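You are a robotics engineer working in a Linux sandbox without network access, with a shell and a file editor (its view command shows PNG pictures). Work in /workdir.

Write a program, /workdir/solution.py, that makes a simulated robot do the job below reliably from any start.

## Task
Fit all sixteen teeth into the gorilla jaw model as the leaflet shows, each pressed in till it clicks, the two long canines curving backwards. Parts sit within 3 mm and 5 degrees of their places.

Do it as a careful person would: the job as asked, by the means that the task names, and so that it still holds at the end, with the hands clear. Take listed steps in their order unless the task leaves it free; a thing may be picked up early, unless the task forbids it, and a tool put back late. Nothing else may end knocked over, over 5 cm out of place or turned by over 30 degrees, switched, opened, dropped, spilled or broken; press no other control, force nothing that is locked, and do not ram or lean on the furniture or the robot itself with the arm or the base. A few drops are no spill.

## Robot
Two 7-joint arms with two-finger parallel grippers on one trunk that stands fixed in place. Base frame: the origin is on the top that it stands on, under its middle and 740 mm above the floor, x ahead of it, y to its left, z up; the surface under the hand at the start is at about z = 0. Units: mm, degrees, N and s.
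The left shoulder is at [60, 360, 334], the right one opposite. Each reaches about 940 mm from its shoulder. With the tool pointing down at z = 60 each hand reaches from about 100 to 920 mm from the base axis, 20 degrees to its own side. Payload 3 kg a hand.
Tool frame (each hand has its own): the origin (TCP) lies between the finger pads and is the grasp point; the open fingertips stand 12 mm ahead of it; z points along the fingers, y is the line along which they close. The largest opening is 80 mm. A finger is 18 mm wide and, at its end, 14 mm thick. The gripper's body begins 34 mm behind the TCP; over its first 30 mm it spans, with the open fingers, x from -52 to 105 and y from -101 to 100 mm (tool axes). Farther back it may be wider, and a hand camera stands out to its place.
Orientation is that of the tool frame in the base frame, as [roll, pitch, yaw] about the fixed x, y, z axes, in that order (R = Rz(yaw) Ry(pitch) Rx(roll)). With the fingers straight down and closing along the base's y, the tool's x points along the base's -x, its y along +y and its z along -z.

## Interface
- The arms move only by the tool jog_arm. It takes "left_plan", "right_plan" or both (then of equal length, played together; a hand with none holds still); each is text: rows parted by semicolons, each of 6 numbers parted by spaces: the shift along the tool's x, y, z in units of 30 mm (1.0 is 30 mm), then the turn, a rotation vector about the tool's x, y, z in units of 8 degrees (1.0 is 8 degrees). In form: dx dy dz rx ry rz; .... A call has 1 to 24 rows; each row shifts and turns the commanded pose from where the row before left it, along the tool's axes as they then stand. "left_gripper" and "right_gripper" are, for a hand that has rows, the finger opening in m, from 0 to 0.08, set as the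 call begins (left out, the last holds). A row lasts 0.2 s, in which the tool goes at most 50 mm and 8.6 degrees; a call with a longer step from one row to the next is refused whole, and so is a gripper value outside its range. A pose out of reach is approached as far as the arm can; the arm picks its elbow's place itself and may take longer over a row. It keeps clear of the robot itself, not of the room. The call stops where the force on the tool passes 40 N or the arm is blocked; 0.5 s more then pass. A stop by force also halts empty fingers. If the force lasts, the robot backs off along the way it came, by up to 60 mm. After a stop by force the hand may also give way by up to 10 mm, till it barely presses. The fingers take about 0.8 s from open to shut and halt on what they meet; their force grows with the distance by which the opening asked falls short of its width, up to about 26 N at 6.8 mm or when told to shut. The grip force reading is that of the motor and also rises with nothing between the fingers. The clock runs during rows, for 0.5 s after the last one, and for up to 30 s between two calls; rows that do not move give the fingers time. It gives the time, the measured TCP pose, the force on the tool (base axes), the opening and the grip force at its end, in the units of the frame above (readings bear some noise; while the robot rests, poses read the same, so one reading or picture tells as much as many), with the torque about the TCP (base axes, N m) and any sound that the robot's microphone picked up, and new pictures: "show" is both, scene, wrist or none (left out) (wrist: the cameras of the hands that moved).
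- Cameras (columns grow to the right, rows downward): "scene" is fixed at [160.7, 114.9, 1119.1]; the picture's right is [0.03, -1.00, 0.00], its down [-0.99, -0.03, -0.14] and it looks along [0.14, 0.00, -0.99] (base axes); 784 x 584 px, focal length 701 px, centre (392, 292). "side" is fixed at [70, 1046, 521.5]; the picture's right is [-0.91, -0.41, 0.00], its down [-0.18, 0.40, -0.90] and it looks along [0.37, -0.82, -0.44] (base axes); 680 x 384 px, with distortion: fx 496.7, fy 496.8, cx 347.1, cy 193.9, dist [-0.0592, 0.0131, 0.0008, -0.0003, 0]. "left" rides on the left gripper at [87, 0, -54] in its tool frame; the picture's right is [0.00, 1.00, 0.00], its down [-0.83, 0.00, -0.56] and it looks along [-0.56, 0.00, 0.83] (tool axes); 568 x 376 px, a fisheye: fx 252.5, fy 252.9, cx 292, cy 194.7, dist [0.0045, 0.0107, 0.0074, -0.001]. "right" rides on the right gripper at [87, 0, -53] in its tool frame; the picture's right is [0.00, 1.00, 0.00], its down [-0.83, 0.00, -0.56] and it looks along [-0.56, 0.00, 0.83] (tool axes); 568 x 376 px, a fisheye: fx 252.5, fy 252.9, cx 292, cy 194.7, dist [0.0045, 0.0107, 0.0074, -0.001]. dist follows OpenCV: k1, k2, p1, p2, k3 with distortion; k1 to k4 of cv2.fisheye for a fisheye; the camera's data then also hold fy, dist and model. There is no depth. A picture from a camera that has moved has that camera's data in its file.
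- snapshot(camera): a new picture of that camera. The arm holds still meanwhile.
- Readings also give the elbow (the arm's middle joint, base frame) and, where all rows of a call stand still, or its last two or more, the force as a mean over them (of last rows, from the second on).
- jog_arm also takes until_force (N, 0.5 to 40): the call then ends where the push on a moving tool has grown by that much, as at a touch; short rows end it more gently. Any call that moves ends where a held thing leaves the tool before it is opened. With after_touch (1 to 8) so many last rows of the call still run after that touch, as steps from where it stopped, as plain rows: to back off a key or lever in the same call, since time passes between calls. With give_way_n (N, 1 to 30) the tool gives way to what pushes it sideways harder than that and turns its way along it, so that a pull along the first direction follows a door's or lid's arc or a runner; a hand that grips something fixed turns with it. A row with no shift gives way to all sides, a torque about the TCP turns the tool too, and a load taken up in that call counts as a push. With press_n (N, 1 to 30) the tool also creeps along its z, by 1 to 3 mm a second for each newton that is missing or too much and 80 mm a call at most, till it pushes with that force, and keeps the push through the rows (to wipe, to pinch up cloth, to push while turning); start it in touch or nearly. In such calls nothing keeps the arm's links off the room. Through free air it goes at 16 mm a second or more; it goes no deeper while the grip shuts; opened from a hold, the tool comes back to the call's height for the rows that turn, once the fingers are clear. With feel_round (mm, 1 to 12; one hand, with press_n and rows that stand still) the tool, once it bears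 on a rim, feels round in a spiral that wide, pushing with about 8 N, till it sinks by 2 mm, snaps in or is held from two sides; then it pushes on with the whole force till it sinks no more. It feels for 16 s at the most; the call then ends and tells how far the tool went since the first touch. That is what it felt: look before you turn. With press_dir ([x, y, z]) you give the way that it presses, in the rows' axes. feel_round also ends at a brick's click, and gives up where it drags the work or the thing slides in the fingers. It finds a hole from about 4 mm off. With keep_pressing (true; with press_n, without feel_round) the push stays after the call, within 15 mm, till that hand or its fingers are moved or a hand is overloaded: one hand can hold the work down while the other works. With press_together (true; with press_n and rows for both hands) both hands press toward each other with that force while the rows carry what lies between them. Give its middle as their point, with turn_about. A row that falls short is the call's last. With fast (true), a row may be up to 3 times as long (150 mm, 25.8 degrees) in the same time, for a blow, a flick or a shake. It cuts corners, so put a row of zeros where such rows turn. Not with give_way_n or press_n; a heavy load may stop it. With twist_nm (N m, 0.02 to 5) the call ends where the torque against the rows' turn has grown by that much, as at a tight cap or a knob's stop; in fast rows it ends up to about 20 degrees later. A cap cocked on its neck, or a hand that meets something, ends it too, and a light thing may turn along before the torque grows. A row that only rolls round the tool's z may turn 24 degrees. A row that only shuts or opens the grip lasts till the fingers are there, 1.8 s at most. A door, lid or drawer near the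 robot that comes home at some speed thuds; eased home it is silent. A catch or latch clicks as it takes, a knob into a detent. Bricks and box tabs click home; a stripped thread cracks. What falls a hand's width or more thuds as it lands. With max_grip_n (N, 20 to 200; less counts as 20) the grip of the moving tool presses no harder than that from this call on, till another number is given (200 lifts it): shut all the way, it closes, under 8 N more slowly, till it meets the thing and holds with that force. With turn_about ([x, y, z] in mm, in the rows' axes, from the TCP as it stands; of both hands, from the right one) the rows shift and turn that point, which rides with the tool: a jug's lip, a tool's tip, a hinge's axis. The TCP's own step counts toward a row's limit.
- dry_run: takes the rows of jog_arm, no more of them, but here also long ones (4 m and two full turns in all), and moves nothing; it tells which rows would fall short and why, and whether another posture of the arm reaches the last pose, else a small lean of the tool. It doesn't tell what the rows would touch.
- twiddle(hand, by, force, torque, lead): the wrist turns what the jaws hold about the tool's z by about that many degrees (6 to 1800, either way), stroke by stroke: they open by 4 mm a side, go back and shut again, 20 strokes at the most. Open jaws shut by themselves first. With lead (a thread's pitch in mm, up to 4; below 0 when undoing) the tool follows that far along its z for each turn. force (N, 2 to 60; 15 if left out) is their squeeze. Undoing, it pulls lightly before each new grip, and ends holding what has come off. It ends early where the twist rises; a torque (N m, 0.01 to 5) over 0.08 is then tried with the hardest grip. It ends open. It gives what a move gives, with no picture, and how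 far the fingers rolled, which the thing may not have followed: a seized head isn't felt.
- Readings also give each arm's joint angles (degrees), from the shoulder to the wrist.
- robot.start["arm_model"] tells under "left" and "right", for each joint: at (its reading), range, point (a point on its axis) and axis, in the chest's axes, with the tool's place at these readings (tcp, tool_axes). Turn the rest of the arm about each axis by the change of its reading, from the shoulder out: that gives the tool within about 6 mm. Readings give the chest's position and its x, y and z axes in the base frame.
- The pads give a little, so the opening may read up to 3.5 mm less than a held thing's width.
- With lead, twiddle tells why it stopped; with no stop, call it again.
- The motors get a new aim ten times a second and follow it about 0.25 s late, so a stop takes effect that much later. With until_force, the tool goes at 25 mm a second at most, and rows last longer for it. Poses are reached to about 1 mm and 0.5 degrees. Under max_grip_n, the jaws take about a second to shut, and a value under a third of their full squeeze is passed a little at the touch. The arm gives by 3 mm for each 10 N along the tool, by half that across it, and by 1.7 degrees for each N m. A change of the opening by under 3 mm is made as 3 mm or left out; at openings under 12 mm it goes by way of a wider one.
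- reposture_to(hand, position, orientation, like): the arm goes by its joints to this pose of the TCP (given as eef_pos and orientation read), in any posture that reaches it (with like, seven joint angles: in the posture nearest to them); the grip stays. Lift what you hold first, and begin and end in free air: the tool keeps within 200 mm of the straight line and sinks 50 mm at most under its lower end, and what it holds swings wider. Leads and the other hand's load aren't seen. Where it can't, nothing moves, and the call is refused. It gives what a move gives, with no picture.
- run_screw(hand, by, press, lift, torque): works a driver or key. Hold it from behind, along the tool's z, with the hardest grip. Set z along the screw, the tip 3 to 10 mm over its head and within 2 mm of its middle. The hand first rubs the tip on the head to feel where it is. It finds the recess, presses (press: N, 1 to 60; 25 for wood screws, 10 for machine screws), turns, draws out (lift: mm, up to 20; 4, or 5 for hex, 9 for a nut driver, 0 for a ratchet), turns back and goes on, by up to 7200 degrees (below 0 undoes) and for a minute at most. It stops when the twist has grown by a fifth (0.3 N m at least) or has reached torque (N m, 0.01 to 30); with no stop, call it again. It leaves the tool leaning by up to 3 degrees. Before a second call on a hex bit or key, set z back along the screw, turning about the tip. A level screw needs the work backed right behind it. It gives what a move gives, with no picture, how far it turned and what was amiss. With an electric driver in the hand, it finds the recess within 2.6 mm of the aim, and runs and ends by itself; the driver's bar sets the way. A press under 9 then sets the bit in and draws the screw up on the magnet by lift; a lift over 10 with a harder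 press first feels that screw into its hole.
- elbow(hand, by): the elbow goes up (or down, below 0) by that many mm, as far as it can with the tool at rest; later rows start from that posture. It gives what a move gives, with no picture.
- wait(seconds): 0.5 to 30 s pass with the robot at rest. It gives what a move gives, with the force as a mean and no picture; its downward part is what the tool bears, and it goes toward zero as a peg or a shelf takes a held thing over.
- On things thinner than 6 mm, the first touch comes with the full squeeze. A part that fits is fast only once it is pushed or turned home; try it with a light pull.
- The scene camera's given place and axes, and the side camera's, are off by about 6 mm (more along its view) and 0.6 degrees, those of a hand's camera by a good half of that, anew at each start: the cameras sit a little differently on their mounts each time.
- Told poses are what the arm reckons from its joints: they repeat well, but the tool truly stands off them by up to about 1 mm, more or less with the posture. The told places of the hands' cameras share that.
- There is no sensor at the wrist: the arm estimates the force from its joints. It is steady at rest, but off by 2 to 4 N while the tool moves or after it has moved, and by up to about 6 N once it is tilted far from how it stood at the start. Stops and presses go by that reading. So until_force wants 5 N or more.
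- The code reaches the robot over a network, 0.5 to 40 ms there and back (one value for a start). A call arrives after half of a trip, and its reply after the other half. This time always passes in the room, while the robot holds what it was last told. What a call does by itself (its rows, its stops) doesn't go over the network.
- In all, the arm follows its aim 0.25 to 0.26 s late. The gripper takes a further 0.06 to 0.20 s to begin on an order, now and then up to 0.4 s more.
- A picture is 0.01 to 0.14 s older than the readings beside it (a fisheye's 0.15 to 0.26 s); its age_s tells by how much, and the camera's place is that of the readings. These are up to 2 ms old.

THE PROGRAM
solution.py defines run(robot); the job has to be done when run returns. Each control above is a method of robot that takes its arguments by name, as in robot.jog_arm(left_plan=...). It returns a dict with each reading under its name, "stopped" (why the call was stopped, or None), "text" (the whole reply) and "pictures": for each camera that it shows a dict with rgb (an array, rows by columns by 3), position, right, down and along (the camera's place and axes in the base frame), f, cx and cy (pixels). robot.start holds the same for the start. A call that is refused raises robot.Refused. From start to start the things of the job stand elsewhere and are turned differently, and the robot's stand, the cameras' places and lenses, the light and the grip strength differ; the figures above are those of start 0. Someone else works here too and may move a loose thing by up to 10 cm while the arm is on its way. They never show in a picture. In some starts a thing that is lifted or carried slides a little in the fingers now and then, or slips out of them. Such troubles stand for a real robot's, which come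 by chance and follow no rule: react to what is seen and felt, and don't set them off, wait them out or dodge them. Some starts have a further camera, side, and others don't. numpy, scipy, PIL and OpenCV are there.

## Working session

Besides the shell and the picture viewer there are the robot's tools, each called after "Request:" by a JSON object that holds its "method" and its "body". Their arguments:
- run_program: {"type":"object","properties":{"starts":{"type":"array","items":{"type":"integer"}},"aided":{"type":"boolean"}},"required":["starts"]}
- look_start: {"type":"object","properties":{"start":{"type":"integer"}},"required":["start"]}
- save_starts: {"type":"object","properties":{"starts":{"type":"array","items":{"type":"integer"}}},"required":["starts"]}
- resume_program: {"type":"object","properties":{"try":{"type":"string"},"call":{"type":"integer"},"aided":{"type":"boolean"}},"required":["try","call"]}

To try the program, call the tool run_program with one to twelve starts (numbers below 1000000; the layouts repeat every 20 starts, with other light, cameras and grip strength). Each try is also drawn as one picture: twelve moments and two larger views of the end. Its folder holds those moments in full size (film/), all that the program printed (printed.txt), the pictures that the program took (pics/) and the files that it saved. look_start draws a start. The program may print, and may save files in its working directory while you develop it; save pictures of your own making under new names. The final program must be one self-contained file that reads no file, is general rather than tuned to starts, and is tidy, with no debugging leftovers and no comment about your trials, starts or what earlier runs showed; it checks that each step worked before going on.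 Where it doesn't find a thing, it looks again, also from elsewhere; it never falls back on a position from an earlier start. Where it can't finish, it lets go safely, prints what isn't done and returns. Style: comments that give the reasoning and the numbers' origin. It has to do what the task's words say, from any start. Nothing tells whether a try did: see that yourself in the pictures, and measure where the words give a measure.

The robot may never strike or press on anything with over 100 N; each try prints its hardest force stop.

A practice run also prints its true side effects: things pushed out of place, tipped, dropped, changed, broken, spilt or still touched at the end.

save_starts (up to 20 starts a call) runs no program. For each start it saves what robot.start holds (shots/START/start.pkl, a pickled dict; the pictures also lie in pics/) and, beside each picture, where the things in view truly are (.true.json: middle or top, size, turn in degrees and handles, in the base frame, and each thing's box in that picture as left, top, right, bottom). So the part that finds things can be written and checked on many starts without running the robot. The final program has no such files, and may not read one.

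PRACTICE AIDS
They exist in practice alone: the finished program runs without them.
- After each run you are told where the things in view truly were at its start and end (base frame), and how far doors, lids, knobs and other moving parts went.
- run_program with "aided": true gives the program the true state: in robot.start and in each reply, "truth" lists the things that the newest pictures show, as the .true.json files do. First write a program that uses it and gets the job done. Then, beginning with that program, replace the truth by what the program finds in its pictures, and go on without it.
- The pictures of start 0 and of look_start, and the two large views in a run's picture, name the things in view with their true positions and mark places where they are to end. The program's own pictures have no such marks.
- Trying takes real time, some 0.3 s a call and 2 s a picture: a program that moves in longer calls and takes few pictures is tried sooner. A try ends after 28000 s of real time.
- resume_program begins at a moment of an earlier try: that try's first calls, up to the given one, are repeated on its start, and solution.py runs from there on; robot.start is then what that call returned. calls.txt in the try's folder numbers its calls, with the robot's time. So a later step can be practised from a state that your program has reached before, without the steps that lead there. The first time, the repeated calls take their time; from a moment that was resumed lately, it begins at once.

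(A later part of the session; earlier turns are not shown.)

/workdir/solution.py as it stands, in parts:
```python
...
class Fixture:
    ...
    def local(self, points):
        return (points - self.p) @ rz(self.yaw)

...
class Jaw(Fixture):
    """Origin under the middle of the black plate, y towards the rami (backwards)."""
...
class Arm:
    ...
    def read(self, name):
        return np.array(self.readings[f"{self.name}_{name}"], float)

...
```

View /workdir/v/end059.png

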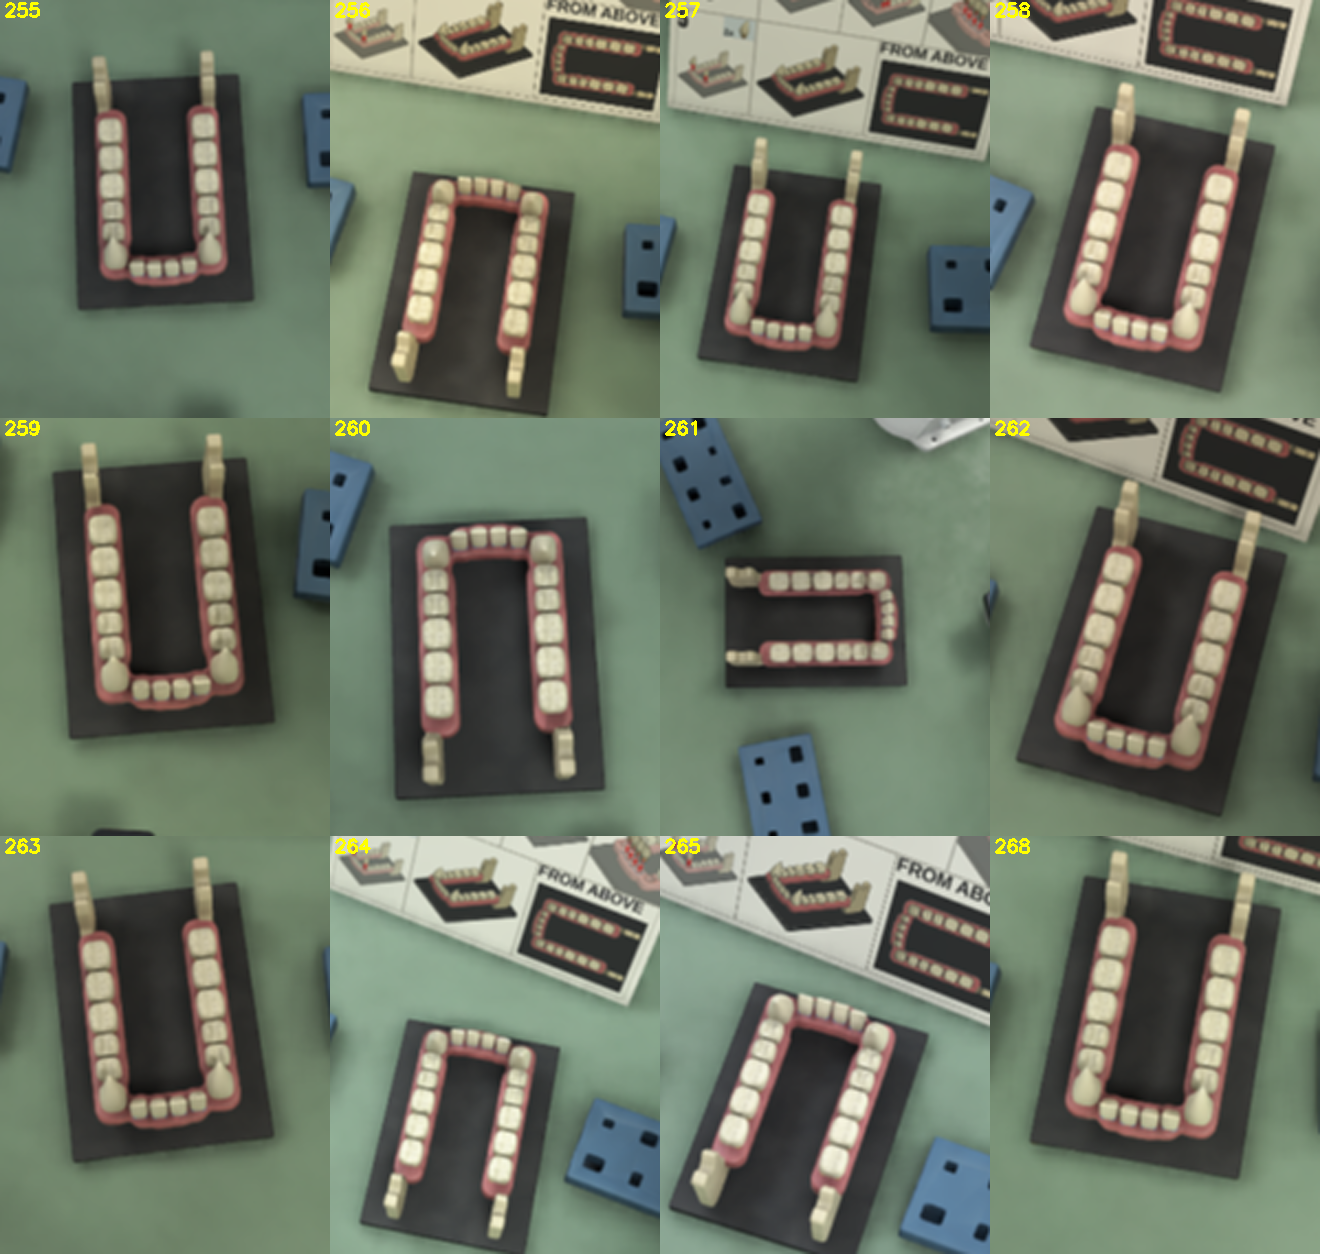

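Request:
{"method": "run_program", "body": {"starts": [248,266,267,269,270,271,272,273,274,283,287,294]}}

```text
start 248: the program ran to its end; ended at 2170 s after 1248 calls; force stops 0; side effects: none; picture: runs/060_start248/film.png
truly, at the start (base frame, mm): gorilla jaw model middle [373.0, 140.0, 47.0], turned -90.0 degrees; molar tooth middle [328.0, 551.0, 11.0], turned -46.0 degrees; incisor tooth middle [277.0, 429.0, 9.0], turned -115.0 degrees; canine tooth middle [295.0, 288.0, 11.0], turned 151.0 degrees; premolar tooth middle [239.0, 288.0, 10.0], turned 104.0 degrees; molar tooth middle [432.0, 512.0, 12.0], turned -152.0 degrees; incisor tooth middle [512.0, 293.0, 9.0], turned 174.0 degrees; molar tooth middle [294.0, 481.0, 11.0], turned 57.0 degrees; premolar tooth middle [434.0, 350.0, 10.0], turned 125.0 degrees; molar tooth middle [357.0, 12.0, 11.0], turned 130.0 degrees; premolar tooth middle [270.0, -166.0, 10.0], turned 173.0 degrees; incisor tooth middle [473.0, -180.0, 7.0], turned 59.0 degrees; molar tooth middle [475.0, -130.0, 11.0], turned 17.0 degrees; premolar tooth middle [282.0, -10.0, 10.0], turned 96.0 degrees; canine tooth middle [384.0, -87.0, 39.0], turned 6.0 degrees; molar tooth middle [377.0, -248.0, 11.0], turned 114.0 degrees
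truly, at the end (base frame, mm): gorilla jaw model middle [373.0, 140.0, 47.0], turned -90.0 degrees; molar tooth middle [394.0, 90.0, 52.0], turned 90.0 degrees; incisor tooth middle [274.0, 132.0, 55.0], turned -91.0 degrees; canine tooth middle [289.0, 189.0, 63.0], turned -92.0 degrees; premolar tooth middle [337.0, 190.0, 53.0], turned 90.0 degrees; molar tooth middle [364.0, 90.0, 52.0], turned 90.0 degrees; incisor tooth middle [276.0, 167.0, 55.0], turned -89.0 degrees; molar tooth middle [364.0, 190.0, 52.0], turned -91.0 degrees; premolar tooth middle [337.0, 90.0, 53.0], turned -91.0 degrees; molar tooth middle [394.0, 190.0, 52.0], turned -89.0 degrees; premolar tooth middle [315.0, 90.0, 53.0], turned -90.0 degrees; incisor tooth middle [274.0, 149.0, 55.0], turned -91.0 degrees; molar tooth middle [425.0, 190.0, 52.0], turned 90.0 degrees; premolar tooth middle [315.0, 190.0, 53.0], turned -90.0 degrees; canine tooth middle [289.0, 91.0, 63.0], turned -91.0 degrees; molar tooth middle [425.0, 90.0, 52.0], turned 91.0 degrees
Beginning anew: the incisor can't be brought anywhere as it is held.
Beginning anew: from close by, there is no room to take the incisor.
Beginning anew: from close by, there is no room to take the incisor.
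Beginning anew: from close by, there is no room to take the incisor.
Beginning anew: from close by, there is no room to take the incisor.
All sixteen teeth have clicked home.

start 266: the program ran to its end; ended at 2459 s after 1363 calls; force stops 1, the hardest at 40 N; side effects: none; picture: runs/060_start266/film.png
truly, at the start (base frame, mm): gorilla jaw model middle [423.0, 90.0, 47.0], turned -90.0 degrees; molar tooth middle [322.0, 315.0, 11.0], turned 43.0 degrees; incisor tooth middle [377.0, -47.0, 7.0], turned -26.0 degrees; canine tooth middle [267.0, 525.0, 11.0], turned 93.0 degrees; premolar tooth middle [388.0, 218.0, 10.0], turned -44.0 degrees; molar tooth middle [304.0, 404.0, 12.0], turned -139.0 degrees; incisor tooth middle [495.0, 299.0, 9.0], turned 34.0 degrees; molar tooth middle [418.0, 500.0, 12.0], turned 44.0 degrees; premolar tooth middle [290.0, 229.0, 10.0], turned 119.0 degrees; molar tooth middle [481.0, -198.0, 12.0], turned 155.0 degrees; premolar tooth middle [472.0, -285.0, 10.0], turned -121.0 degrees; incisor tooth middle [529.0, -51.0, 7.0], turned 1.0 degrees; molar tooth middle [535.0, -144.0, 11.0], turned 58.0 degrees; premolar tooth middle [527.0, -220.0, 10.0], turned -4.0 degrees; canine tooth middle [495.0, -27.0, 11.0], turned 59.0 degrees; molar tooth middle [322.0, -158.0, 11.0], turned 83.0 degrees
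truly, at the end (base frame, mm): gorilla jaw model middle [423.0, 90.0, 47.0], turned -90.0 degrees; molar tooth middle [475.0, 40.0, 52.0], turned -91.0 degrees; incisor tooth middle [326.0, 117.0, 55.0], turned -89.0 degrees; canine tooth middle [339.0, 139.0, 63.0], turned -91.0 degrees; premolar tooth middle [388.0, 140.0, 53.0], turned -89.0 degrees; molar tooth middle [414.0, 140.0, 52.0], turned 90.0 degrees; incisor tooth middle [324.0, 99.0, 55.0], turned -90.0 degrees; molar tooth middle [445.0, 40.0, 52.0], turned 91.0 degrees; premolar tooth middle [365.0, 40.0, 53.0], turned -88.0 degrees; molar tooth middle [475.0, 140.0, 52.0], turned 89.0 degrees; premolar tooth middle [365.0, 140.0, 53.0], turned 90.0 degrees; incisor tooth middle [326.0, 64.0, 55.0], turned 90.0 degrees; molar tooth middle [445.0, 140.0, 52.0], turned 90.0 degrees; premolar tooth middle [388.0, 40.0, 53.0], turned -91.0 degrees; canine tooth middle [339.0, 41.0, 63.0], turned -91.0 degrees; molar tooth middle [414.0, 40.0, 52.0], turned -90.0 degrees
Beginning anew: the left arm didn't get to its aim.
Beginning anew: the hand met something on its way down to the canine.
Beginning anew: the tooth slipped out.
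Beginning anew: from close by, there is no room to take the incisor.
Beginning anew: the tooth slipped out.
Beginning anew: the canine isn't where it was.
Beginning anew: the canine isn't where it was.
Beginning anew: the canine isn't where it was.
Beginning anew: the canine isn't where it was.
Beginning anew: the canine isn't where it was.
Beginning anew: the canine isn't where it was.
Beginning anew: the canine isn't where it was.
Beginning anew: the canine isn't where it was.
Beginning anew: the canine isn't where it was.
Beginning anew: the canine isn't where it was.
Beginning anew: the canine isn't where it was.
Beginning anew: the canine isn't where it was.
Not every canine could be fitted; going on with the other teeth.
Beginning anew: the canine isn't where it was.
All sixteen teeth have clicked home.

start 267: the program ran to its end; ended at 1821 s after 1126 calls; force stops 0; side effects: none; picture: runs/060_start267/film.png
truly, at the start (base frame, mm): gorilla jaw model middle [310.0, 11.0, 47.0], turned 88.0 degrees; molar tooth middle [250.0, 265.0, 11.0], turned 159.0 degrees; incisor tooth middle [512.0, 158.0, 9.0], turned 152.0 degrees; canine tooth middle [459.0, 453.0, 11.0], turned 113.0 degrees; premolar tooth middle [418.0, 141.0, 10.0], turned -101.0 degrees; molar tooth middle [277.0, 387.0, 12.0], turned 46.0 degrees; incisor tooth middle [450.0, 317.0, 7.0], turned 59.0 degrees; molar tooth middle [475.0, 308.0, 12.0], turned 127.0 degrees; premolar tooth middle [271.0, 189.0, 10.0], turned 146.0 degrees; molar tooth middle [380.0, -352.0, 11.0], turned 159.0 degrees; premolar tooth middle [435.0, -222.0, 10.0], turned -151.0 degrees; incisor tooth middle [446.0, -364.0, 7.0], turned -99.0 degrees; molar tooth middle [266.0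, -363.0, 11.0], turned -33.0 degrees; premolar tooth middle [471.0, -272.0, 10.0], turned 160.0 degrees; canine tooth middle [325.0, -407.0, 11.0], turned 123.0 degrees; molar tooth middle [261.0, -222.0, 11.0], turned -176.0 degrees
truly, at the end (base frame, mm): gorilla jaw model middle [309.0, 12.0, 47.0], turned 88.0 degrees; molar tooth middle [286.0, -38.0, 52.0], turned -92.0 degrees; incisor tooth middle [407.0, 35.0, 55.0], turned -91.0 degrees; canine tooth middle [391.0, -40.0, 63.0], turned 87.0 degrees; premolar tooth middle [366.0, -40.0, 53.0], turned 87.0 degrees; molar tooth middle [289.0, 62.0, 52.0], turned -92.0 degrees; incisor tooth middle [405.0, -18.0, 55.0], turned -92.0 degrees; molar tooth middle [259.0, 63.0, 52.0], turned -91.0 degrees; premolar tooth middle [346.0, 61.0, 53.0], turned -94.0 degrees; molar tooth middle [317.0, -38.0, 52.0], turned -92.0 degrees; premolar tooth middle [343.0, -39.0, 53.0], turned -92.0 degrees; incisor tooth middle [408.0, 18.0, 55.0], turned 87.0 degrees; molar tooth middle [320.0, 61.0, 52.0], turned -92.0 degrees; premolar tooth middle [369.0, 60.0, 53.0], turned -92.0 degrees; canine tooth middle [395.0, 58.0, 63.0], turned 86.0 degrees; molar tooth middle [256.0, -37.0, 52.0], turned -92.0 degrees
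Beginning anew: from close by, there is no room to take the incisor.
Beginning anew: the tooth slipped out.
All sixteen teeth have clicked home.

start 269: the program ran to its end; ended at 1684 s after 1020 calls; force stops 0; side effects: none; picture: runs/060_start269/film.png
truly, at the start (base frame, mm): gorilla jaw model middle [426.0, 28.0, 47.0], turned -91.0 degrees; molar tooth middle [490.0, 236.0, 11.0], turned 139.0 degrees; incisor tooth middle [473.0, 146.0, 7.0], turned -160.0 degrees; canine tooth middle [519.0, 314.0, 11.0], turned -92.0 degrees; premolar tooth middle [329.0, 304.0, 10.0], turned 24.0 degrees; molar tooth middle [524.0, 410.0, 12.0], turned 120.0 degrees; incisor tooth middle [296.0, 458.0, 9.0], turned -74.0 degrees; molar tooth middle [493.0, 166.0, 12.0], turned -172.0 degrees; premolar tooth middle [447.0, 460.0, 10.0], turned -39.0 degrees; molar tooth middle [430.0, -379.0, 11.0], turned 175.0 degrees; premolar tooth middle [295.0, -251.0, 10.0], turned -88.0 degrees; incisor tooth middle [508.0, -329.0, 7.0], turned 113.0 degrees; molar tooth middle [463.0, -299.0, 11.0], turned -156.0 degrees; premolar tooth middle [305.0, -323.0, 10.0], turned 124.0 degrees; canine tooth middle [334.0, -367.0, 11.0], turned 41.0 degrees; molar tooth middle [361.0, -103.0, 11.0], turned 168.0 degrees
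truly, at the end (base frame, mm): gorilla jaw model middle [426.0, 28.0, 47.0], turned -91.0 degrees; molar tooth middle [416.0, -22.0, 52.0], turned 89.0 degrees; incisor tooth middle [330.0, 56.0, 55.0], turned -90.0 degrees; canine tooth middle [343.0, 78.0, 63.0], turned -90.0 degrees; premolar tooth middle [369.0, 78.0, 53.0], turned -91.0 degrees; molar tooth middle [479.0, 77.0, 52.0], turned 89.0 degrees; incisor tooth middle [327.0, 38.0, 55.0], turned -90.0 degrees; molar tooth middle [448.0, 77.0, 52.0], turned -91.0 degrees; premolar tooth middle [391.0, 78.0, 53.0], turned -90.0 degrees; molar tooth middle [477.0, -23.0, 52.0], turned 90.0 degrees; premolar tooth middle [390.0, -22.0, 53.0], turned -92.0 degrees; incisor tooth middle [329.0, 2.0, 55.0], turned 89.0 degrees; molar tooth middle [447.0, -23.0, 52.0], turned 90.0 degrees; premolar tooth middle [367.0, -22.0, 53.0], turned -92.0 degrees; canine tooth middle [342.0, -20.0, 63.0], turned -89.0 degrees; molar tooth middle [418.0, 78.0, 52.0], turned 89.0 degrees
Beginning anew: from close by, there is no room to take the incisor.
All sixteen teeth have clicked home.

start 270: the program ran to its end; ended at 1994 s after 1174 calls; force stops 0; side effects: none; picture: runs/060_start270/film.png
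truly, at the start (base frame, mm): gorilla jaw model middle [306.0, 91.0, 47.0], turned -88.0 degrees; molar tooth middle [283.0, 254.0, 11.0], turned 91.0 degrees; incisor tooth middle [360.0, 230.0, 9.0], turned 74.0 degrees; canine tooth middle [510.0, 161.0, 11.0], turned 72.0 degrees; premolar tooth middle [480.0, 478.0, 10.0], turned -143.0 degrees; molar tooth middle [331.0, 492.0, 12.0], turned 40.0 degrees; incisor tooth middle [556.0, 256.0, 9.0], turned 120.0 degrees; molar tooth middle [438.0, 353.0, 12.0], turned 55.0 degrees; premolar tooth middle [267.0, 415.0, 10.0], turned 14.0 degrees; molar tooth middle [486.0, -75.0, 11.0], turned 179.0 degrees; premolar tooth middle [488.0, -284.0, 10.0], turned -142.0 degrees; incisor tooth middle [315.0, -272.0, 7.0], turned -169.0 degrees; molar tooth middle [307.0, -185.0, 11.0], turned 68.0 degrees; premolar tooth middle [348.0, -52.0, 10.0], turned -150.0 degrees; canine tooth middle [547.0, -169.0, 11.0], turned -35.0 degrees; molar tooth middle [385.0, -302.0, 11.0], turned 13.0 degrees
truly, at the end (base frame, mm): gorilla jaw model middle [306.0, 91.0, 47.0], turned -88.0 degrees; molar tooth middle [295.0, 141.0, 52.0], turned -88.0 degrees; incisor tooth middle [210.0, 62.0, 55.0], turned -87.0 degrees; canine tooth middle [224.0, 40.0, 63.0], turned -88.0 degrees; premolar tooth middle [269.0, 140.0, 53.0], turned -89.0 degrees; molar tooth middle [326.0, 142.0, 52.0], turned -89.0 degrees; incisor tooth middle [207.0, 79.0, 55.0], turned -89.0 degrees; molar tooth middle [329.0, 42.0, 52.0], turned 92.0 degrees; premolar tooth middle [249.0, 40.0, 53.0], turned -88.0 degrees; molar tooth middle [359.0, 43.0, 52.0], turned 92.0 degrees; premolar tooth middle [246.0, 139.0, 53.0], turned -88.0 degrees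; incisor tooth middle [207.0, 97.0, 55.0], turned -89.0 degrees; molar tooth middle [356.0, 143.0, 52.0], turned -88.0 degrees; premolar tooth middle [272.0, 40.0, 53.0], turned -89.0 degrees; canine tooth middle [220.0, 138.0, 63.0], turned -88.0 degrees; molar tooth middle [298.0, 41.0, 52.0], turned 91.0 degrees
Beginning anew: from close by, there is no room to take the premolar.
Beginning anew: from close by, there is no room to take the incisor.
Beginning anew: from close by, there is no room to take the incisor.
All sixteen teeth have clicked home.

start 271: the program ran to its end; ended at 1847 s after 1106 calls; force stops 0; side effects: none; picture: runs/060_start271/film.png
truly, at the start (base frame, mm): gorilla jaw model middle [443.0, 62.0, 47.0], turned -87.0 degrees; molar tooth middle [292.0, 330.0, 11.0], turned -93.0 degrees; incisor tooth middle [340.0, 458.0, 9.0], turned 92.0 degrees; canine tooth middle [525.0, 333.0, 11.0], turned -112.0 degrees; premolar tooth middle [355.0, 219.0, 10.0], turned 68.0 degrees; molar tooth middle [538.0, 385.0, 12.0], turned -51.0 degrees; incisor tooth middle [380.0, 215.0, 9.0], turned 18.0 degrees; molar tooth middle [392.0, 471.0, 12.0], turned -64.0 degrees; premolar tooth middle [492.0, 249.0, 10.0], turned 121.0 degrees; molar tooth middle [385.0, -333.0, 11.0], turned -177.0 degrees; premolar tooth middle [534.0, -259.0, 10.0], turned 95.0 degrees; incisor tooth middle [497.0, -126.0, 7.0], turned 146.0 degrees; molar tooth middle [354.0, -141.0, 11.0], turned 39.0 degrees; premolar tooth middle [498.0, -179.0, 10.0], turned -90.0 degrees; canine tooth middle [533.0, -149.0, 11.0], turned -116.0 degrees; molar tooth middle [312.0, -299.0, 11.0], turned -100.0 degrees
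truly, at the end (base frame, mm): gorilla jaw model middle [443.0, 62.0, 47.0], turned -87.0 degrees; molar tooth middle [437.0, 12.0, 52.0], turned 94.0 degrees; incisor tooth middle [344.0, 66.0, 55.0], turned 92.0 degrees; canine tooth middle [362.0, 9.0, 63.0], turned -87.0 degrees; premolar tooth middle [388.0, 9.0, 53.0], turned -87.0 degrees; molar tooth middle [467.0, 13.0, 52.0], turned 93.0 degrees; incisor tooth middle [345.0, 84.0, 55.0], turned -87.0 degrees; molar tooth middle [462.0, 113.0, 52.0], turned 93.0 degrees; premolar tooth middle [405.0, 110.0, 53.0], turned 93.0 degrees; molar tooth middle [498.0, 15.0, 52.0], turned 93.0 degrees; premolar tooth middle [410.0, 10.0, 53.0], turned -89.0 degrees; incisor tooth middle [345.0, 48.0, 55.0], turned 93.0 degrees; molar tooth middle [432.0, 111.0, 52.0], turned 92.0 degrees; premolar tooth middle [383.0, 109.0, 53.0], turned 92.0 degrees; canine tooth middle [357.0, 107.0, 63.0], turned -87.0 degrees; molar tooth middle [493.0, 115.0, 52.0], turned 93.0 degrees
Beginning anew: the incisor isn't where it was.
Beginning anew: from close by, there is no room to take the canine.
All sixteen teeth have clicked home.

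start 272: the program ran to its end; ended at 2515 s after 1395 calls; force stops 0; side effects: none; picture: runs/060_start272/film.png
truly, at the start (base frame, mm): gorilla jaw model middle [263.0, 69.0, 47.0], turned -91.0 degrees; molar tooth middle [457.0, 341.0, 11.0], turned 143.0 degrees; incisor tooth middle [438.0, 428.0, 9.0], turned -54.0 degrees; canine tooth middle [386.0, 211.0, 11.0], turned -6.0 degrees; premolar tooth middle [445.0, 480.0, 10.0], turned 38.0 degrees; molar tooth middle [252.0, 355.0, 12.0], turned 13.0 degrees; incisor tooth middle [269.0, 447.0, 9.0], turned 86.0 degrees; molar tooth middle [258.0, 315.0, 12.0], turned -152.0 degrees; premolar tooth middle [430.0, 220.0, 10.0], turned -21.0 degrees; molar tooth middle [251.0, -101.0, 11.0], turned -129.0 degrees; premolar tooth middle [316.0, -307.0, 10.0], turned -26.0 degrees; incisor tooth middle [472.0, -130.0, 7.0], turned -115.0 degrees; molar tooth middle [473.0, -182.0, 11.0], turned 111.0 degrees; premolar tooth middle [371.0, -265.0, 10.0], turned 45.0 degrees; canine tooth middle [399.0, -365.0, 11.0], turned -80.0 degrees; molar tooth middle [448.0, -58.0, 11.0], turned 86.0 degrees
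truly, at the end (base frame, mm): gorilla jaw model middle [263.0, 69.0, 47.0], turned -91.0 degrees; molar tooth middle [314.0, 18.0, 52.0], turned 90.0 degrees; incisor tooth middle [165.0, 43.0, 55.0], turned 89.0 degrees; canine tooth middle [178.0, 21.0, 63.0], turned -90.0 degrees; premolar tooth middle [227.0, 119.0, 53.0], turned -89.0 degrees; molar tooth middle [253.0, 19.0, 52.0], turned -90.0 degrees; incisor tooth middle [164.0, 61.0, 55.0], turned 89.0 degrees; molar tooth middle [284.0, 119.0, 52.0], turned 89.0 degrees; premolar tooth middle [205.0, 119.0, 53.0], turned -90.0 degrees; molar tooth middle [254.0, 119.0, 52.0], turned -90.0 degrees; premolar tooth middle [204.0, 19.0, 53.0], turned 87.0 degrees; incisor tooth middle [164.0, 79.0, 55.0], turned 90.0 degrees; molar tooth middle [315.0, 118.0, 52.0], turned -91.0 degrees; premolar tooth middle [226.0, 19.0, 53.0], turned -90.0 degrees; canine tooth middle [179.0, 119.0, 63.0], turned -92.0 degrees; molar tooth middle [283.0, 19.0, 52.0], turned -91.0 degrees
Beginning anew: the tooth slipped out.
Beginning anew: the tooth slipped out.
Beginning anew: the tooth slipped out.
Beginning anew: the canine isn't where it was.
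Beginning anew: the tooth slipped out.
Beginning anew: the tooth slipped out.
All sixteen teeth have clicked home.

start 273: the program ran to its end; ended at 2012 s after 1193 calls; force stops 0; side effects: none; picture: runs/060_start273/film.png
truly, at the start (base frame, mm): gorilla jaw model middle [386.0, -10.0, 47.0], turned -90.0 degrees; molar tooth middle [260.0, 323.0, 11.0], turned -140.0 degrees; incisor tooth middle [466.0, 100.0, 7.0], turned 59.0 degrees; canine tooth middle [351.0, 374.0, 11.0], turned 5.0 degrees; premolar tooth middle [237.0, 152.0, 10.0], turned 23.0 degrees; molar tooth middle [342.0, 105.0, 12.0], turned -147.0 degrees; incisor tooth middle [218.0, 246.0, 9.0], turned -64.0 degrees; molar tooth middle [440.0, 336.0, 12.0], turned -121.0 degrees; premolar tooth middle [484.0, 175.0, 10.0], turned 23.0 degrees; molar tooth middle [320.0, -132.0, 11.0], turned 64.0 degrees; premolar tooth middle [473.0, -399.0, 10.0], turned -43.0 degrees; incisor tooth middle [427.0, -144.0, 7.0], turned 21.0 degrees; molar tooth middle [247.0, -328.0, 11.0], turned 11.0 degrees; premolar tooth middle [430.0, -256.0, 10.0], turned 162.0 degrees; canine tooth middle [327.0, -452.0, 11.0], turned -171.0 degrees; molar tooth middle [281.0, -228.0, 11.0], turned 3.0 degrees
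truly, at the end (base frame, mm): gorilla jaw model middle [385.0, -10.0, 47.0], turned -90.0 degrees; molar tooth middle [437.0, 40.0, 52.0], turned -90.0 degrees; incisor tooth middle [289.0, -37.0, 55.0], turned -89.0 degrees; canine tooth middle [302.0, -59.0, 63.0], turned -90.0 degrees; premolar tooth middle [350.0, 40.0, 53.0], turned -91.0 degrees; molar tooth middle [376.0, -60.0, 52.0], turned 90.0 degrees; incisor tooth middle [286.0, -19.0, 55.0], turned -90.0 degrees; molar tooth middle [376.0, 40.0, 52.0], turned -90.0 degrees; premolar tooth middle [350.0, -60.0, 53.0], turned -90.0 degrees; molar tooth middle [437.0, -60.0, 52.0], turned 90.0 degrees; premolar tooth middle [327.0, 40.0, 53.0], turned -90.0 degrees; incisor tooth middle [286.0, -1.0, 55.0], turned 90.0 degrees; molar tooth middle [407.0, -60.0, 52.0], turned 90.0 degrees; premolar tooth middle [327.0, -60.0, 53.0], turned -90.0 degrees; canine tooth middle [301.0, 39.0, 63.0], turned -89.0 degrees; molar tooth middle [407.0, 40.0, 52.0], turned -90.0 degrees
All sixteen teeth have clicked home.

start 274: the program ran to its end; ended at 1786 s after 1091 calls; force stops 0; side effects: none; picture: runs/060_start274/film.png
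truly, at the start (base frame, mm): gorilla jaw model middle [376.0, -60.0, 47.0], turned -91.0 degrees; molar tooth middle [458.0, 146.0, 11.0], turned -87.0 degrees; incisor tooth middle [241.0, 256.0, 9.0], turned 14.0 degrees; canine tooth middle [464.0, 274.0, 11.0], turned -104.0 degrees; premolar tooth middle [254.0, 71.0, 10.0], turned -83.0 degrees; molar tooth middle [295.0, 196.0, 11.0], turned 59.0 degrees; incisor tooth middle [213.0, 226.0, 9.0], turned -45.0 degrees; molar tooth middle [431.0, 362.0, 12.0], turned 33.0 degrees; premolar tooth middle [471.0, 331.0, 10.0], turned -71.0 degrees; molar tooth middle [416.0, -199.0, 11.0], turned -51.0 degrees; premolar tooth middle [350.0, -443.0, 10.0], turned -94.0 degrees; incisor tooth middle [349.0, -491.0, 7.0], turned 81.0 degrees; molar tooth middle [233.0, -313.0, 11.0], turned -124.0 degrees; premolar tooth middle [230.0, -248.0, 10.0], turned 116.0 degrees; canine tooth middle [477.0, -392.0, 11.0], turned -38.0 degrees; molar tooth middle [479.0, -320.0, 11.0], turned -82.0 degrees
truly, at the end (base frame, mm): gorilla jaw model middle [375.0, -60.0, 47.0], turned -91.0 degrees; molar tooth middle [397.0, -10.0, 52.0], turned -91.0 degrees; incisor tooth middle [276.0, -50.0, 55.0], turned -90.0 degrees; canine tooth middle [291.0, -108.0, 63.0], turned -89.0 degrees; premolar tooth middle [340.0, -9.0, 53.0], turned -91.0 degrees; molar tooth middle [365.0, -110.0, 52.0], turned -91.0 degrees; incisor tooth middle [278.0, -85.0, 55.0], turned -91.0 degrees; molar tooth middle [428.0, -11.0, 52.0], turned -91.0 degrees; premolar tooth middle [339.0, -109.0, 53.0], turned -92.0 degrees; molar tooth middle [367.0, -10.0, 52.0], turned -91.0 degrees; premolar tooth middle [316.0, -109.0, 53.0],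 turned -92.0 degrees; incisor tooth middle [279.0, -32.0, 55.0], turned 89.0 degrees; molar tooth middle [396.0, -110.0, 52.0], turned -91.0 degrees; premolar tooth middle [318.0, -9.0, 53.0], turned -91.0 degrees; canine tooth middle [292.0, -10.0, 63.0], turned -92.0 degrees; molar tooth middle [426.0, -111.0, 52.0], turned -91.0 degrees
Beginning anew: from close by, there is no room to take the molar.
Beginning anew: from close by, there is no room to take the premolar.
Beginning anew: from close by, there is no room to take the incisor.
Beginning anew: from close by, there is no room to take the incisor.
All sixteen teeth have clicked home.

start 283: the program ran to its end; ended at 2158 s after 1224 calls; force stops 0; side effects: none; picture: runs/060_start283/film.png
truly, at the start (base frame, mm): gorilla jaw model middle [379.0, 145.0, 47.0], turned -82.0 degrees; molar tooth middle [310.0, 297.0, 11.0], turned -34.0 degrees; incisor tooth middle [457.0, 533.0, 7.0], turned -95.0 degrees; canine tooth middle [344.0, 437.0, 11.0], turned 120.0 degrees; premolar tooth middle [482.0, 348.0, 10.0], turned -171.0 degrees; molar tooth middle [518.0, 401.0, 12.0], turned 10.0 degrees; incisor tooth middle [323.0, 383.0, 7.0], turned -75.0 degrees; molar tooth middle [486.0, 428.0, 12.0], turned -88.0 degrees; premolar tooth middle [435.0, 520.0, 10.0], turned 30.0 degrees; molar tooth middle [381.0, -253.0, 11.0], turned -152.0 degrees; premolar tooth middle [528.0, 0.0, 10.0], turned 74.0 degrees; incisor tooth middle [478.0, -198.0, 7.0], turned 106.0 degrees; molar tooth middle [477.0, -32.0, 11.0], turned -171.0 degrees; premolar tooth middle [328.0, -275.0, 10.0], turned 96.0 degrees; canine tooth middle [304.0, -166.0, 11.0], turned -50.0 degrees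; molar tooth middle [490.0, -96.0, 11.0], turned -82.0 degrees
truly, at the end (base frame, mm): gorilla jaw model middle [380.0, 145.0, 47.0], turned -82.0 degrees; molar tooth middle [408.0, 99.0, 52.0], turned -83.0 degrees; incisor tooth middle [288.0, 105.0, 55.0], turned -81.0 degrees; canine tooth middle [290.0, 182.0, 63.0], turned -83.0 degrees; premolar tooth middle [330.0, 88.0, 53.0], turned -83.0 degrees; molar tooth middle [424.0, 202.0, 52.0], turned -81.0 degrees; incisor tooth middle [280.0, 158.0, 55.0], turned -82.0 degrees; molar tooth middle [378.0, 95.0, 52.0], turned -83.0 degrees; premolar tooth middle [315.0, 187.0, 53.0], turned -83.0 degrees; molar tooth middle [394.0, 198.0, 52.0], turned -82.0 degrees; premolar tooth middle [337.0, 190.0, 53.0], turned -82.0 degrees; incisor tooth middle [281.0, 140.0, 55.0], turned 99.0 degrees; molar tooth middle [439.0, 104.0, 52.0], turned 100.0 degrees; premolar tooth middle [352.0, 91.0, 53.0], turned 98.0 degrees; canine tooth middle [304.0, 85.0, 63.0], turned -85.0 degrees; molar tooth middle [364.0, 194.0, 52.0], turned -82.0 degrees
Beginning anew: from close by, there is no room to take the molar.
Beginning anew: the incisor didn't come along.
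Beginning anew: the incisor didn't come along.
All sixteen teeth have clicked home.

start 287: the program ran to its end; ended at 2014 s after 1185 calls; force stops 0; side effects: none; picture: runs/060_start287/film.png
truly, at the start (base frame, mm): gorilla jaw model middle [310.0, 11.0, 47.0], turned 88.0 degrees; molar tooth middle [250.0, 265.0, 11.0], turned 159.0 degrees; incisor tooth middle [512.0, 158.0, 9.0], turned 152.0 degrees; canine tooth middle [459.0, 453.0, 11.0], turned 113.0 degrees; premolar tooth middle [418.0, 141.0, 10.0], turned -101.0 degrees; molar tooth middle [277.0, 387.0, 12.0], turned 46.0 degrees; incisor tooth middle [450.0, 317.0, 7.0], turned 59.0 degrees; molar tooth middle [475.0, 308.0, 12.0], turned 127.0 degrees; premolar tooth middle [271.0, 189.0, 10.0], turned 146.0 degrees; molar tooth middle [380.0, -352.0, 11.0], turned 159.0 degrees; premolar tooth middle [435.0, -222.0, 10.0], turned -151.0 degrees; incisor tooth middle [446.0, -364.0, 7.0], turned -99.0 degrees; molar tooth middle [266.0, -363.0, 11.0], turned -33.0 degrees; premolar tooth middle [471.0, -272.0, 10.0], turned 160.0 degrees; canine tooth middle [325.0, -407.0, 11.0], turned 123.0 degrees; molar tooth middle [261.0, -222.0, 11.0], turned -176.0 degrees
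truly, at the end (base frame, mm): gorilla jaw model middle [309.0, 12.0, 47.0], turned 88.0 degrees; molar tooth middle [256.0, -36.0, 52.0], turned -92.0 degrees; incisor tooth middle [407.0, 35.0, 55.0], turned -91.0 degrees; canine tooth middle [391.0, -40.0, 63.0], turned 87.0 degrees; premolar tooth middle [343.0, -39.0, 53.0], turned -93.0 degrees; molar tooth middle [259.0, 64.0, 52.0], turned -92.0 degrees; incisor tooth middle [405.0, -18.0, 55.0], turned -91.0 degrees; molar tooth middle [317.0, -38.0, 52.0], turned -92.0 degrees; premolar tooth middle [347.0, 61.0, 53.0], turned -93.0 degrees; molar tooth middle [286.0, -37.0, 52.0], turned -92.0 degrees; premolar tooth middle [369.0, 60.0, 53.0], turned -94.0 degrees; incisor tooth middle [408.0, 17.0, 55.0], turned 89.0 degrees; molar tooth middle [320.0, 62.0, 52.0], turned 88.0 degrees; premolar tooth middle [366.0, -40.0, 53.0], turned -93.0 degrees; canine tooth middle [395.0, 58.0, 63.0], turned 87.0 degrees; molar tooth middle [290.0, 63.0, 52.0], turned 88.0 degrees
Beginning anew: from close by, there is no room to take the incisor.
Beginning anew: the tooth slipped out.
Beginning anew: the tooth slipped out.
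Beginning anew: the tooth slipped out.
Beginning anew: from close by, there is no room to take the molar.
Beginning anew: from close by, there is no room to take the incisor.
All sixteen teeth have clicked home.

start 294: the program ran to its end; ended at 1842 s after 1106 calls; force stops 0; side effects: none; picture: runs/060_start294/film.png
truly, at the start (base frame, mm): gorilla jaw model middle [376.0, -60.0, 47.0], turned -91.0 degrees; molar tooth middle [458.0, 146.0, 11.0], turned -87.0 degrees; incisor tooth middle [241.0, 256.0, 9.0], turned 14.0 degrees; canine tooth middle [464.0, 274.0, 11.0], turned -104.0 degrees; premolar tooth middle [254.0, 71.0, 10.0], turned -83.0 degrees; molar tooth middle [295.0, 196.0, 11.0], turned 59.0 degrees; incisor tooth middle [212.0, 226.0, 9.0], turned -45.0 degrees; molar tooth middle [431.0, 362.0, 12.0], turned 33.0 degrees; premolar tooth middle [470.0, 331.0, 10.0], turned -71.0 degrees; molar tooth middle [416.0, -199.0, 11.0], turned -51.0 degrees; premolar tooth middle [350.0, -443.0, 10.0], turned -94.0 degrees; incisor tooth middle [349.0, -491.0, 7.0], turned 81.0 degrees; molar tooth middle [233.0, -313.0, 11.0], turned -124.0 degrees; premolar tooth middle [230.0, -248.0, 10.0], turned 116.0 degrees; canine tooth middle [477.0, -392.0, 11.0], turned -38.0 degrees; molar tooth middle [479.0, -320.0, 11.0], turned -82.0 degrees
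truly, at the end (base frame, mm): gorilla jaw model middle [375.0, -59.0, 47.0], turned -91.0 degrees; molar tooth middle [397.0, -10.0, 52.0], turned -91.0 degrees; incisor tooth middle [277.0, -49.0, 55.0], turned -91.0 degrees; canine tooth middle [291.0, -107.0, 63.0], turned -90.0 degrees; premolar tooth middle [340.0, -9.0, 53.0], turned -92.0 degrees; molar tooth middle [365.0, -109.0, 52.0], turned 89.0 degrees; incisor tooth middle [278.0, -85.0, 55.0], turned -90.0 degrees; molar tooth middle [428.0, -10.0, 52.0], turned -91.0 degrees; premolar tooth middle [339.0, -109.0, 53.0], turned -91.0 degrees; molar tooth middle [367.0, -9.0, 52.0], turned -91.0 degrees; premolar tooth middle [316.0, -108.0, 53.0], turned -92.0 degrees; incisor tooth middle [279.0, -31.0, 55.0], turned 90.0 degrees; molar tooth middle [396.0, -110.0, 52.0], turned -93.0 degrees; premolar tooth middle [318.0, -8.0, 53.0], turned -91.0 degrees; canine tooth middle [292.0, -9.0, 63.0], turned -91.0 degrees; molar tooth middle [426.0, -110.0, 52.0], turned -91.0 degrees
Beginning anew: the molar isn't where it was.
Beginning anew: from close by, there is no room to take the molar.
Beginning anew: from close by, there is no room to take the incisor.
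Beginning anew: the tooth slipped out.
All sixteen teeth have clicked home.
```

```bash
cd /workdir; cmp solution.py dev/final_059.py && cmp solution.py runs/060_start266/solution.py && echo same
cat > /tmp/chk2.py <<'E'
import numpy as np
exec(open('/workdir/solution.py').read())
D={248:"373 140 -90|m394 90 52 90;i274 132 55 -91;c289 189 63 -92;p337 190 53 90;m364 90 52 90;i276 167 55 -89;m364 190 52 -91;p337 90 53 -91;m394 190 52 -89;p315 90 53 -90;i274 149 55 -91;m425 190 52 90;p315 190 53 -90;c289 91 63 -91;m425 90 52 91",
266:"423 90 -90|m475 40 52 -91;i326 117 55 -89;c339 139 63 -91;p388 140 53 -89;m414 140 52 90;i324 99 55 -90;m445 40 52 91;p365 40 53 -88;m475 140 52 89;p365 140 53 90;i326 64 55 90;m445 140 52 90;p388 40 53 -91;c339 41 63 -91;m414 40 52 -90",
267:"309 12 88|m286 -38 52 -92;i407 35 55 -91;c391 -40 63 87;p366 -40 53 87;m289 62 52 -92;i405 -18 55 -92;m259 63 52 -91;p346 61 53 -94;m317 -38 52 -92;p343 -39 53 -92;i408 18 55 87;m320 61 52 -92;p369 60 53 -92;c395 58 63 86;m256 -37 52 -92",
269:"426 28 -91|m416 -22 52 89;i330 56 55 -90;c343 78 63 -90;p369 78 53 -91;m479 77 52 89;i327 38 55 -90;m448 77 52 -91;p391 78 53 -90;m477 -23 52 90;p390 -22 53 -92;i329 2 55 89;m447 -23 52 90;p367 -22 53 -92;c342 -20 63 -89;m418 78 52 89",
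270:"306 91 -88|m295 141 52 -88;i210 62 55 -87;c224 40 63 -88;p269 140 53 -89;m326 142 52 -89;i207 79 55 -89;m329 42 52 92;p249 40 53 -88;m359 43 52 92;p246 139 53 -88;i207 97 55 -89;m356 143 52 -88;p272 40 53 -89;c220 138 63 -88;m298 41 52 91",
271:"443 62 -87|m437 12 52 94;i344 66 55 92;c362 9 63 -87;p388 9 53 -87;m467 13 52 93;i345 84 55 -87;m462 113 52 93;p405 110 53 93;m498 15 52 93;p410 10 53 -89;i345 48 55 93;m432 111 52 92;p383 109 53 92;c357 107 63 -87;m493 115 52 93",
272:"263 69 -91|m314 18 52 90;i165 43 55 89;c178 21 63 -90;p227 119 53 -89;m253 19 52 -90;i164 61 55 89;m284 119 52 89;p205 119 53 -90;m254 119 52 -90;p204 19 53 87;i164 79 55 90;m315 118 52 -91;p226 19 53 -90;c179 119 63 -92;m283 19 52 -91",
273:"385 -10 -90|m437 40 52 -90;i289 -37 55 -89;c302 -59 63 -90;p350 40 53 -91;m376 -60 52 90;i286 -19 55 -90;m376 40 52 -90;p350 -60 53 -90;m437 -60 52 90;p327 40 53 -90;i286 -1 55 90;m407 -60 52 90;p327 -60 53 -90;c301 39 63 -89;m407 40 52 -90",
274:"375 -60 -91|m397 -10 52 -91;i276 -50 55 -90;c291 -108 63 -89;p340 -9 53 -91;m365 -110 52 -91;i278 -85 55 -91;m428 -11 52 -91;p339 -109 53 -92;m367 -10 52 -91;p316 -109 53 -92;i279 -32 55 89;m396 -110 52 -91;p318 -9 53 -91;c292 -10 63 -92;m426 -111 52 -91",
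283:"380 145 -82|m408 99 52 -83;i288 105 55 -81;c290 182 63 -83;p330 88 53 -83;m424 202 52 -81;i280 158 55 -82;m378 95 52 -83;p315 187 53 -83;m394 198 52 -82;p337 190 53 -82;i281 140 55 99;m439 104 52 100;p352 91 53 98;c304 85 63 -85;m364 194 52 -82",
287:"309 12 88|m256 -36 52 -92;i407 35 55 -91;c391 -40 63 87;p343 -39 53 -93;m259 64 52 -92;i405 -18 55 -91;m317 -38 52 -92;p347 61 53 -93;m286 -37 52 -92;p369 60 53 -94;i408 17 55 89;m320 62 52 88;p366 -40 53 -93;c395 58 63 87;m290 63 52 88",
294:"375 -59 -91|m397 -10 52 -91;i277 -49 55 -91;c291 -107 63 -90;p340 -9 53 -92;m365 -109 52 89;i278 -85 55 -90;m428 -10 52 -91;p339 -109 53 -91;m367 -9 52 -91;p316 -108 53 -92;i279 -31 55 90;m396 -110 52 -93;p318 -8 53 -91;c292 -9 63 -91;m426 -110 52 -91"}
for s,t in D.items():
    j,ts=t.split('|'); x,y,a=map(float,j.split()); jaw=Jaw(a,np.array([x,y,0]),Jaw.SOCKETS); worst=[0,0]; used=set()
    for e in ts.split(';'):
        k=e[0]; X,Y,Z,A=map(float,e[1:].split()); l=jaw.local(np.array([X,Y,0]))[:2]
        d,i=min((np.hypot(*(l-(h.x,h.y))),i) for i,h in enumerate(jaw.holes) if h.kind[0]==k); used.add(i)
        m=360 if k=='c' else 180; worst=[max(worst[0],d),max(worst[1],abs((A-a+m/2)%m-m/2))]
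    print(s,len(used),'worst mm %.1f deg %.0f'%tuple(worst))
E
python /tmp/chk2.py
for r in runs/059_* runs/060_*; do n=$(grep -c 'slipped out' $r/printed.txt); [ $n -gt 0 ] && echo -n "${r: -3}:$n "; done; echo
head -c 600 runs/060_start266/calls.txt; echo; grep -n -i 'stop' runs/060_start266/calls.txt | cut -c1-60,400-700 | head -10; ls runs/060_start266/pics | wc -l; ls runs/060_start266/pics | sed -n '1,6p;$p'; ls runs/060_start266/film
```

```text
same
248 15 worst mm 1.0 deg 2
266 15 worst mm 1.0 deg 2
267 15 worst mm 1.1 deg 2
269 15 worst mm 1.5 deg 2
270 15 worst mm 1.9 deg 1
271 15 worst mm 1.4 deg 2
272 15 worst mm 1.7 deg 2
273 15 worst mm 1.5 deg 1
274 15 worst mm 1.5 deg 2
283 15 worst mm 1.4 deg 3
287 15 worst mm 1.1 deg 2
294 15 worst mm 1.5 deg 2
258:1 261:1 263:1 266:2 267:1 272:5 287:3 294:1 
1 1.4 s jog_arm
2 2.3 s jog_arm
3 4.0 s reposture_to
4 5.7 s reposture_to
5 8.1 s reposture_to
6 10.1 s reposture_to
7 11.9 s reposture_to
8 13.4 s jog_arm
9 13.5 s snapshot
10 15.6 s reposture_to
11 16.9 s jog_arm
12 16.9 s snapshot
13 19.3 s reposture_to
14 20.6 s jog_arm
15 20.7 s snapshot
16 23.8 s reposture_to
17 25.2 s jog_arm
18 25.2 s snapshot
19 27.8 s reposture_to
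20 29.1 s jog_arm
21 29.2 s snapshot
22 31.0 s reposture_to
23 32.3 s jog_arm
24 32.4 s snapshot
25 34.2 s reposture_to
26 35.5 s jog_arm
27 35.6 s snapshot
28 37.7 s reposture_to
29 39.1 s jog_arm
30 39.1 s snapshot
31 41.
286
000_left.json
000_left.png
000_right.json
000_right.png
000_scene.json
000_scene.png
993_left.png
00_0s.png
01_48s.png
02_119s.png
03_239s.png
04_376s.png
05_586s.png
06_851s.png
07_1053s.png
08_1299s.png
09_1687s.png
10_2090s.png
11_2459s.png
```

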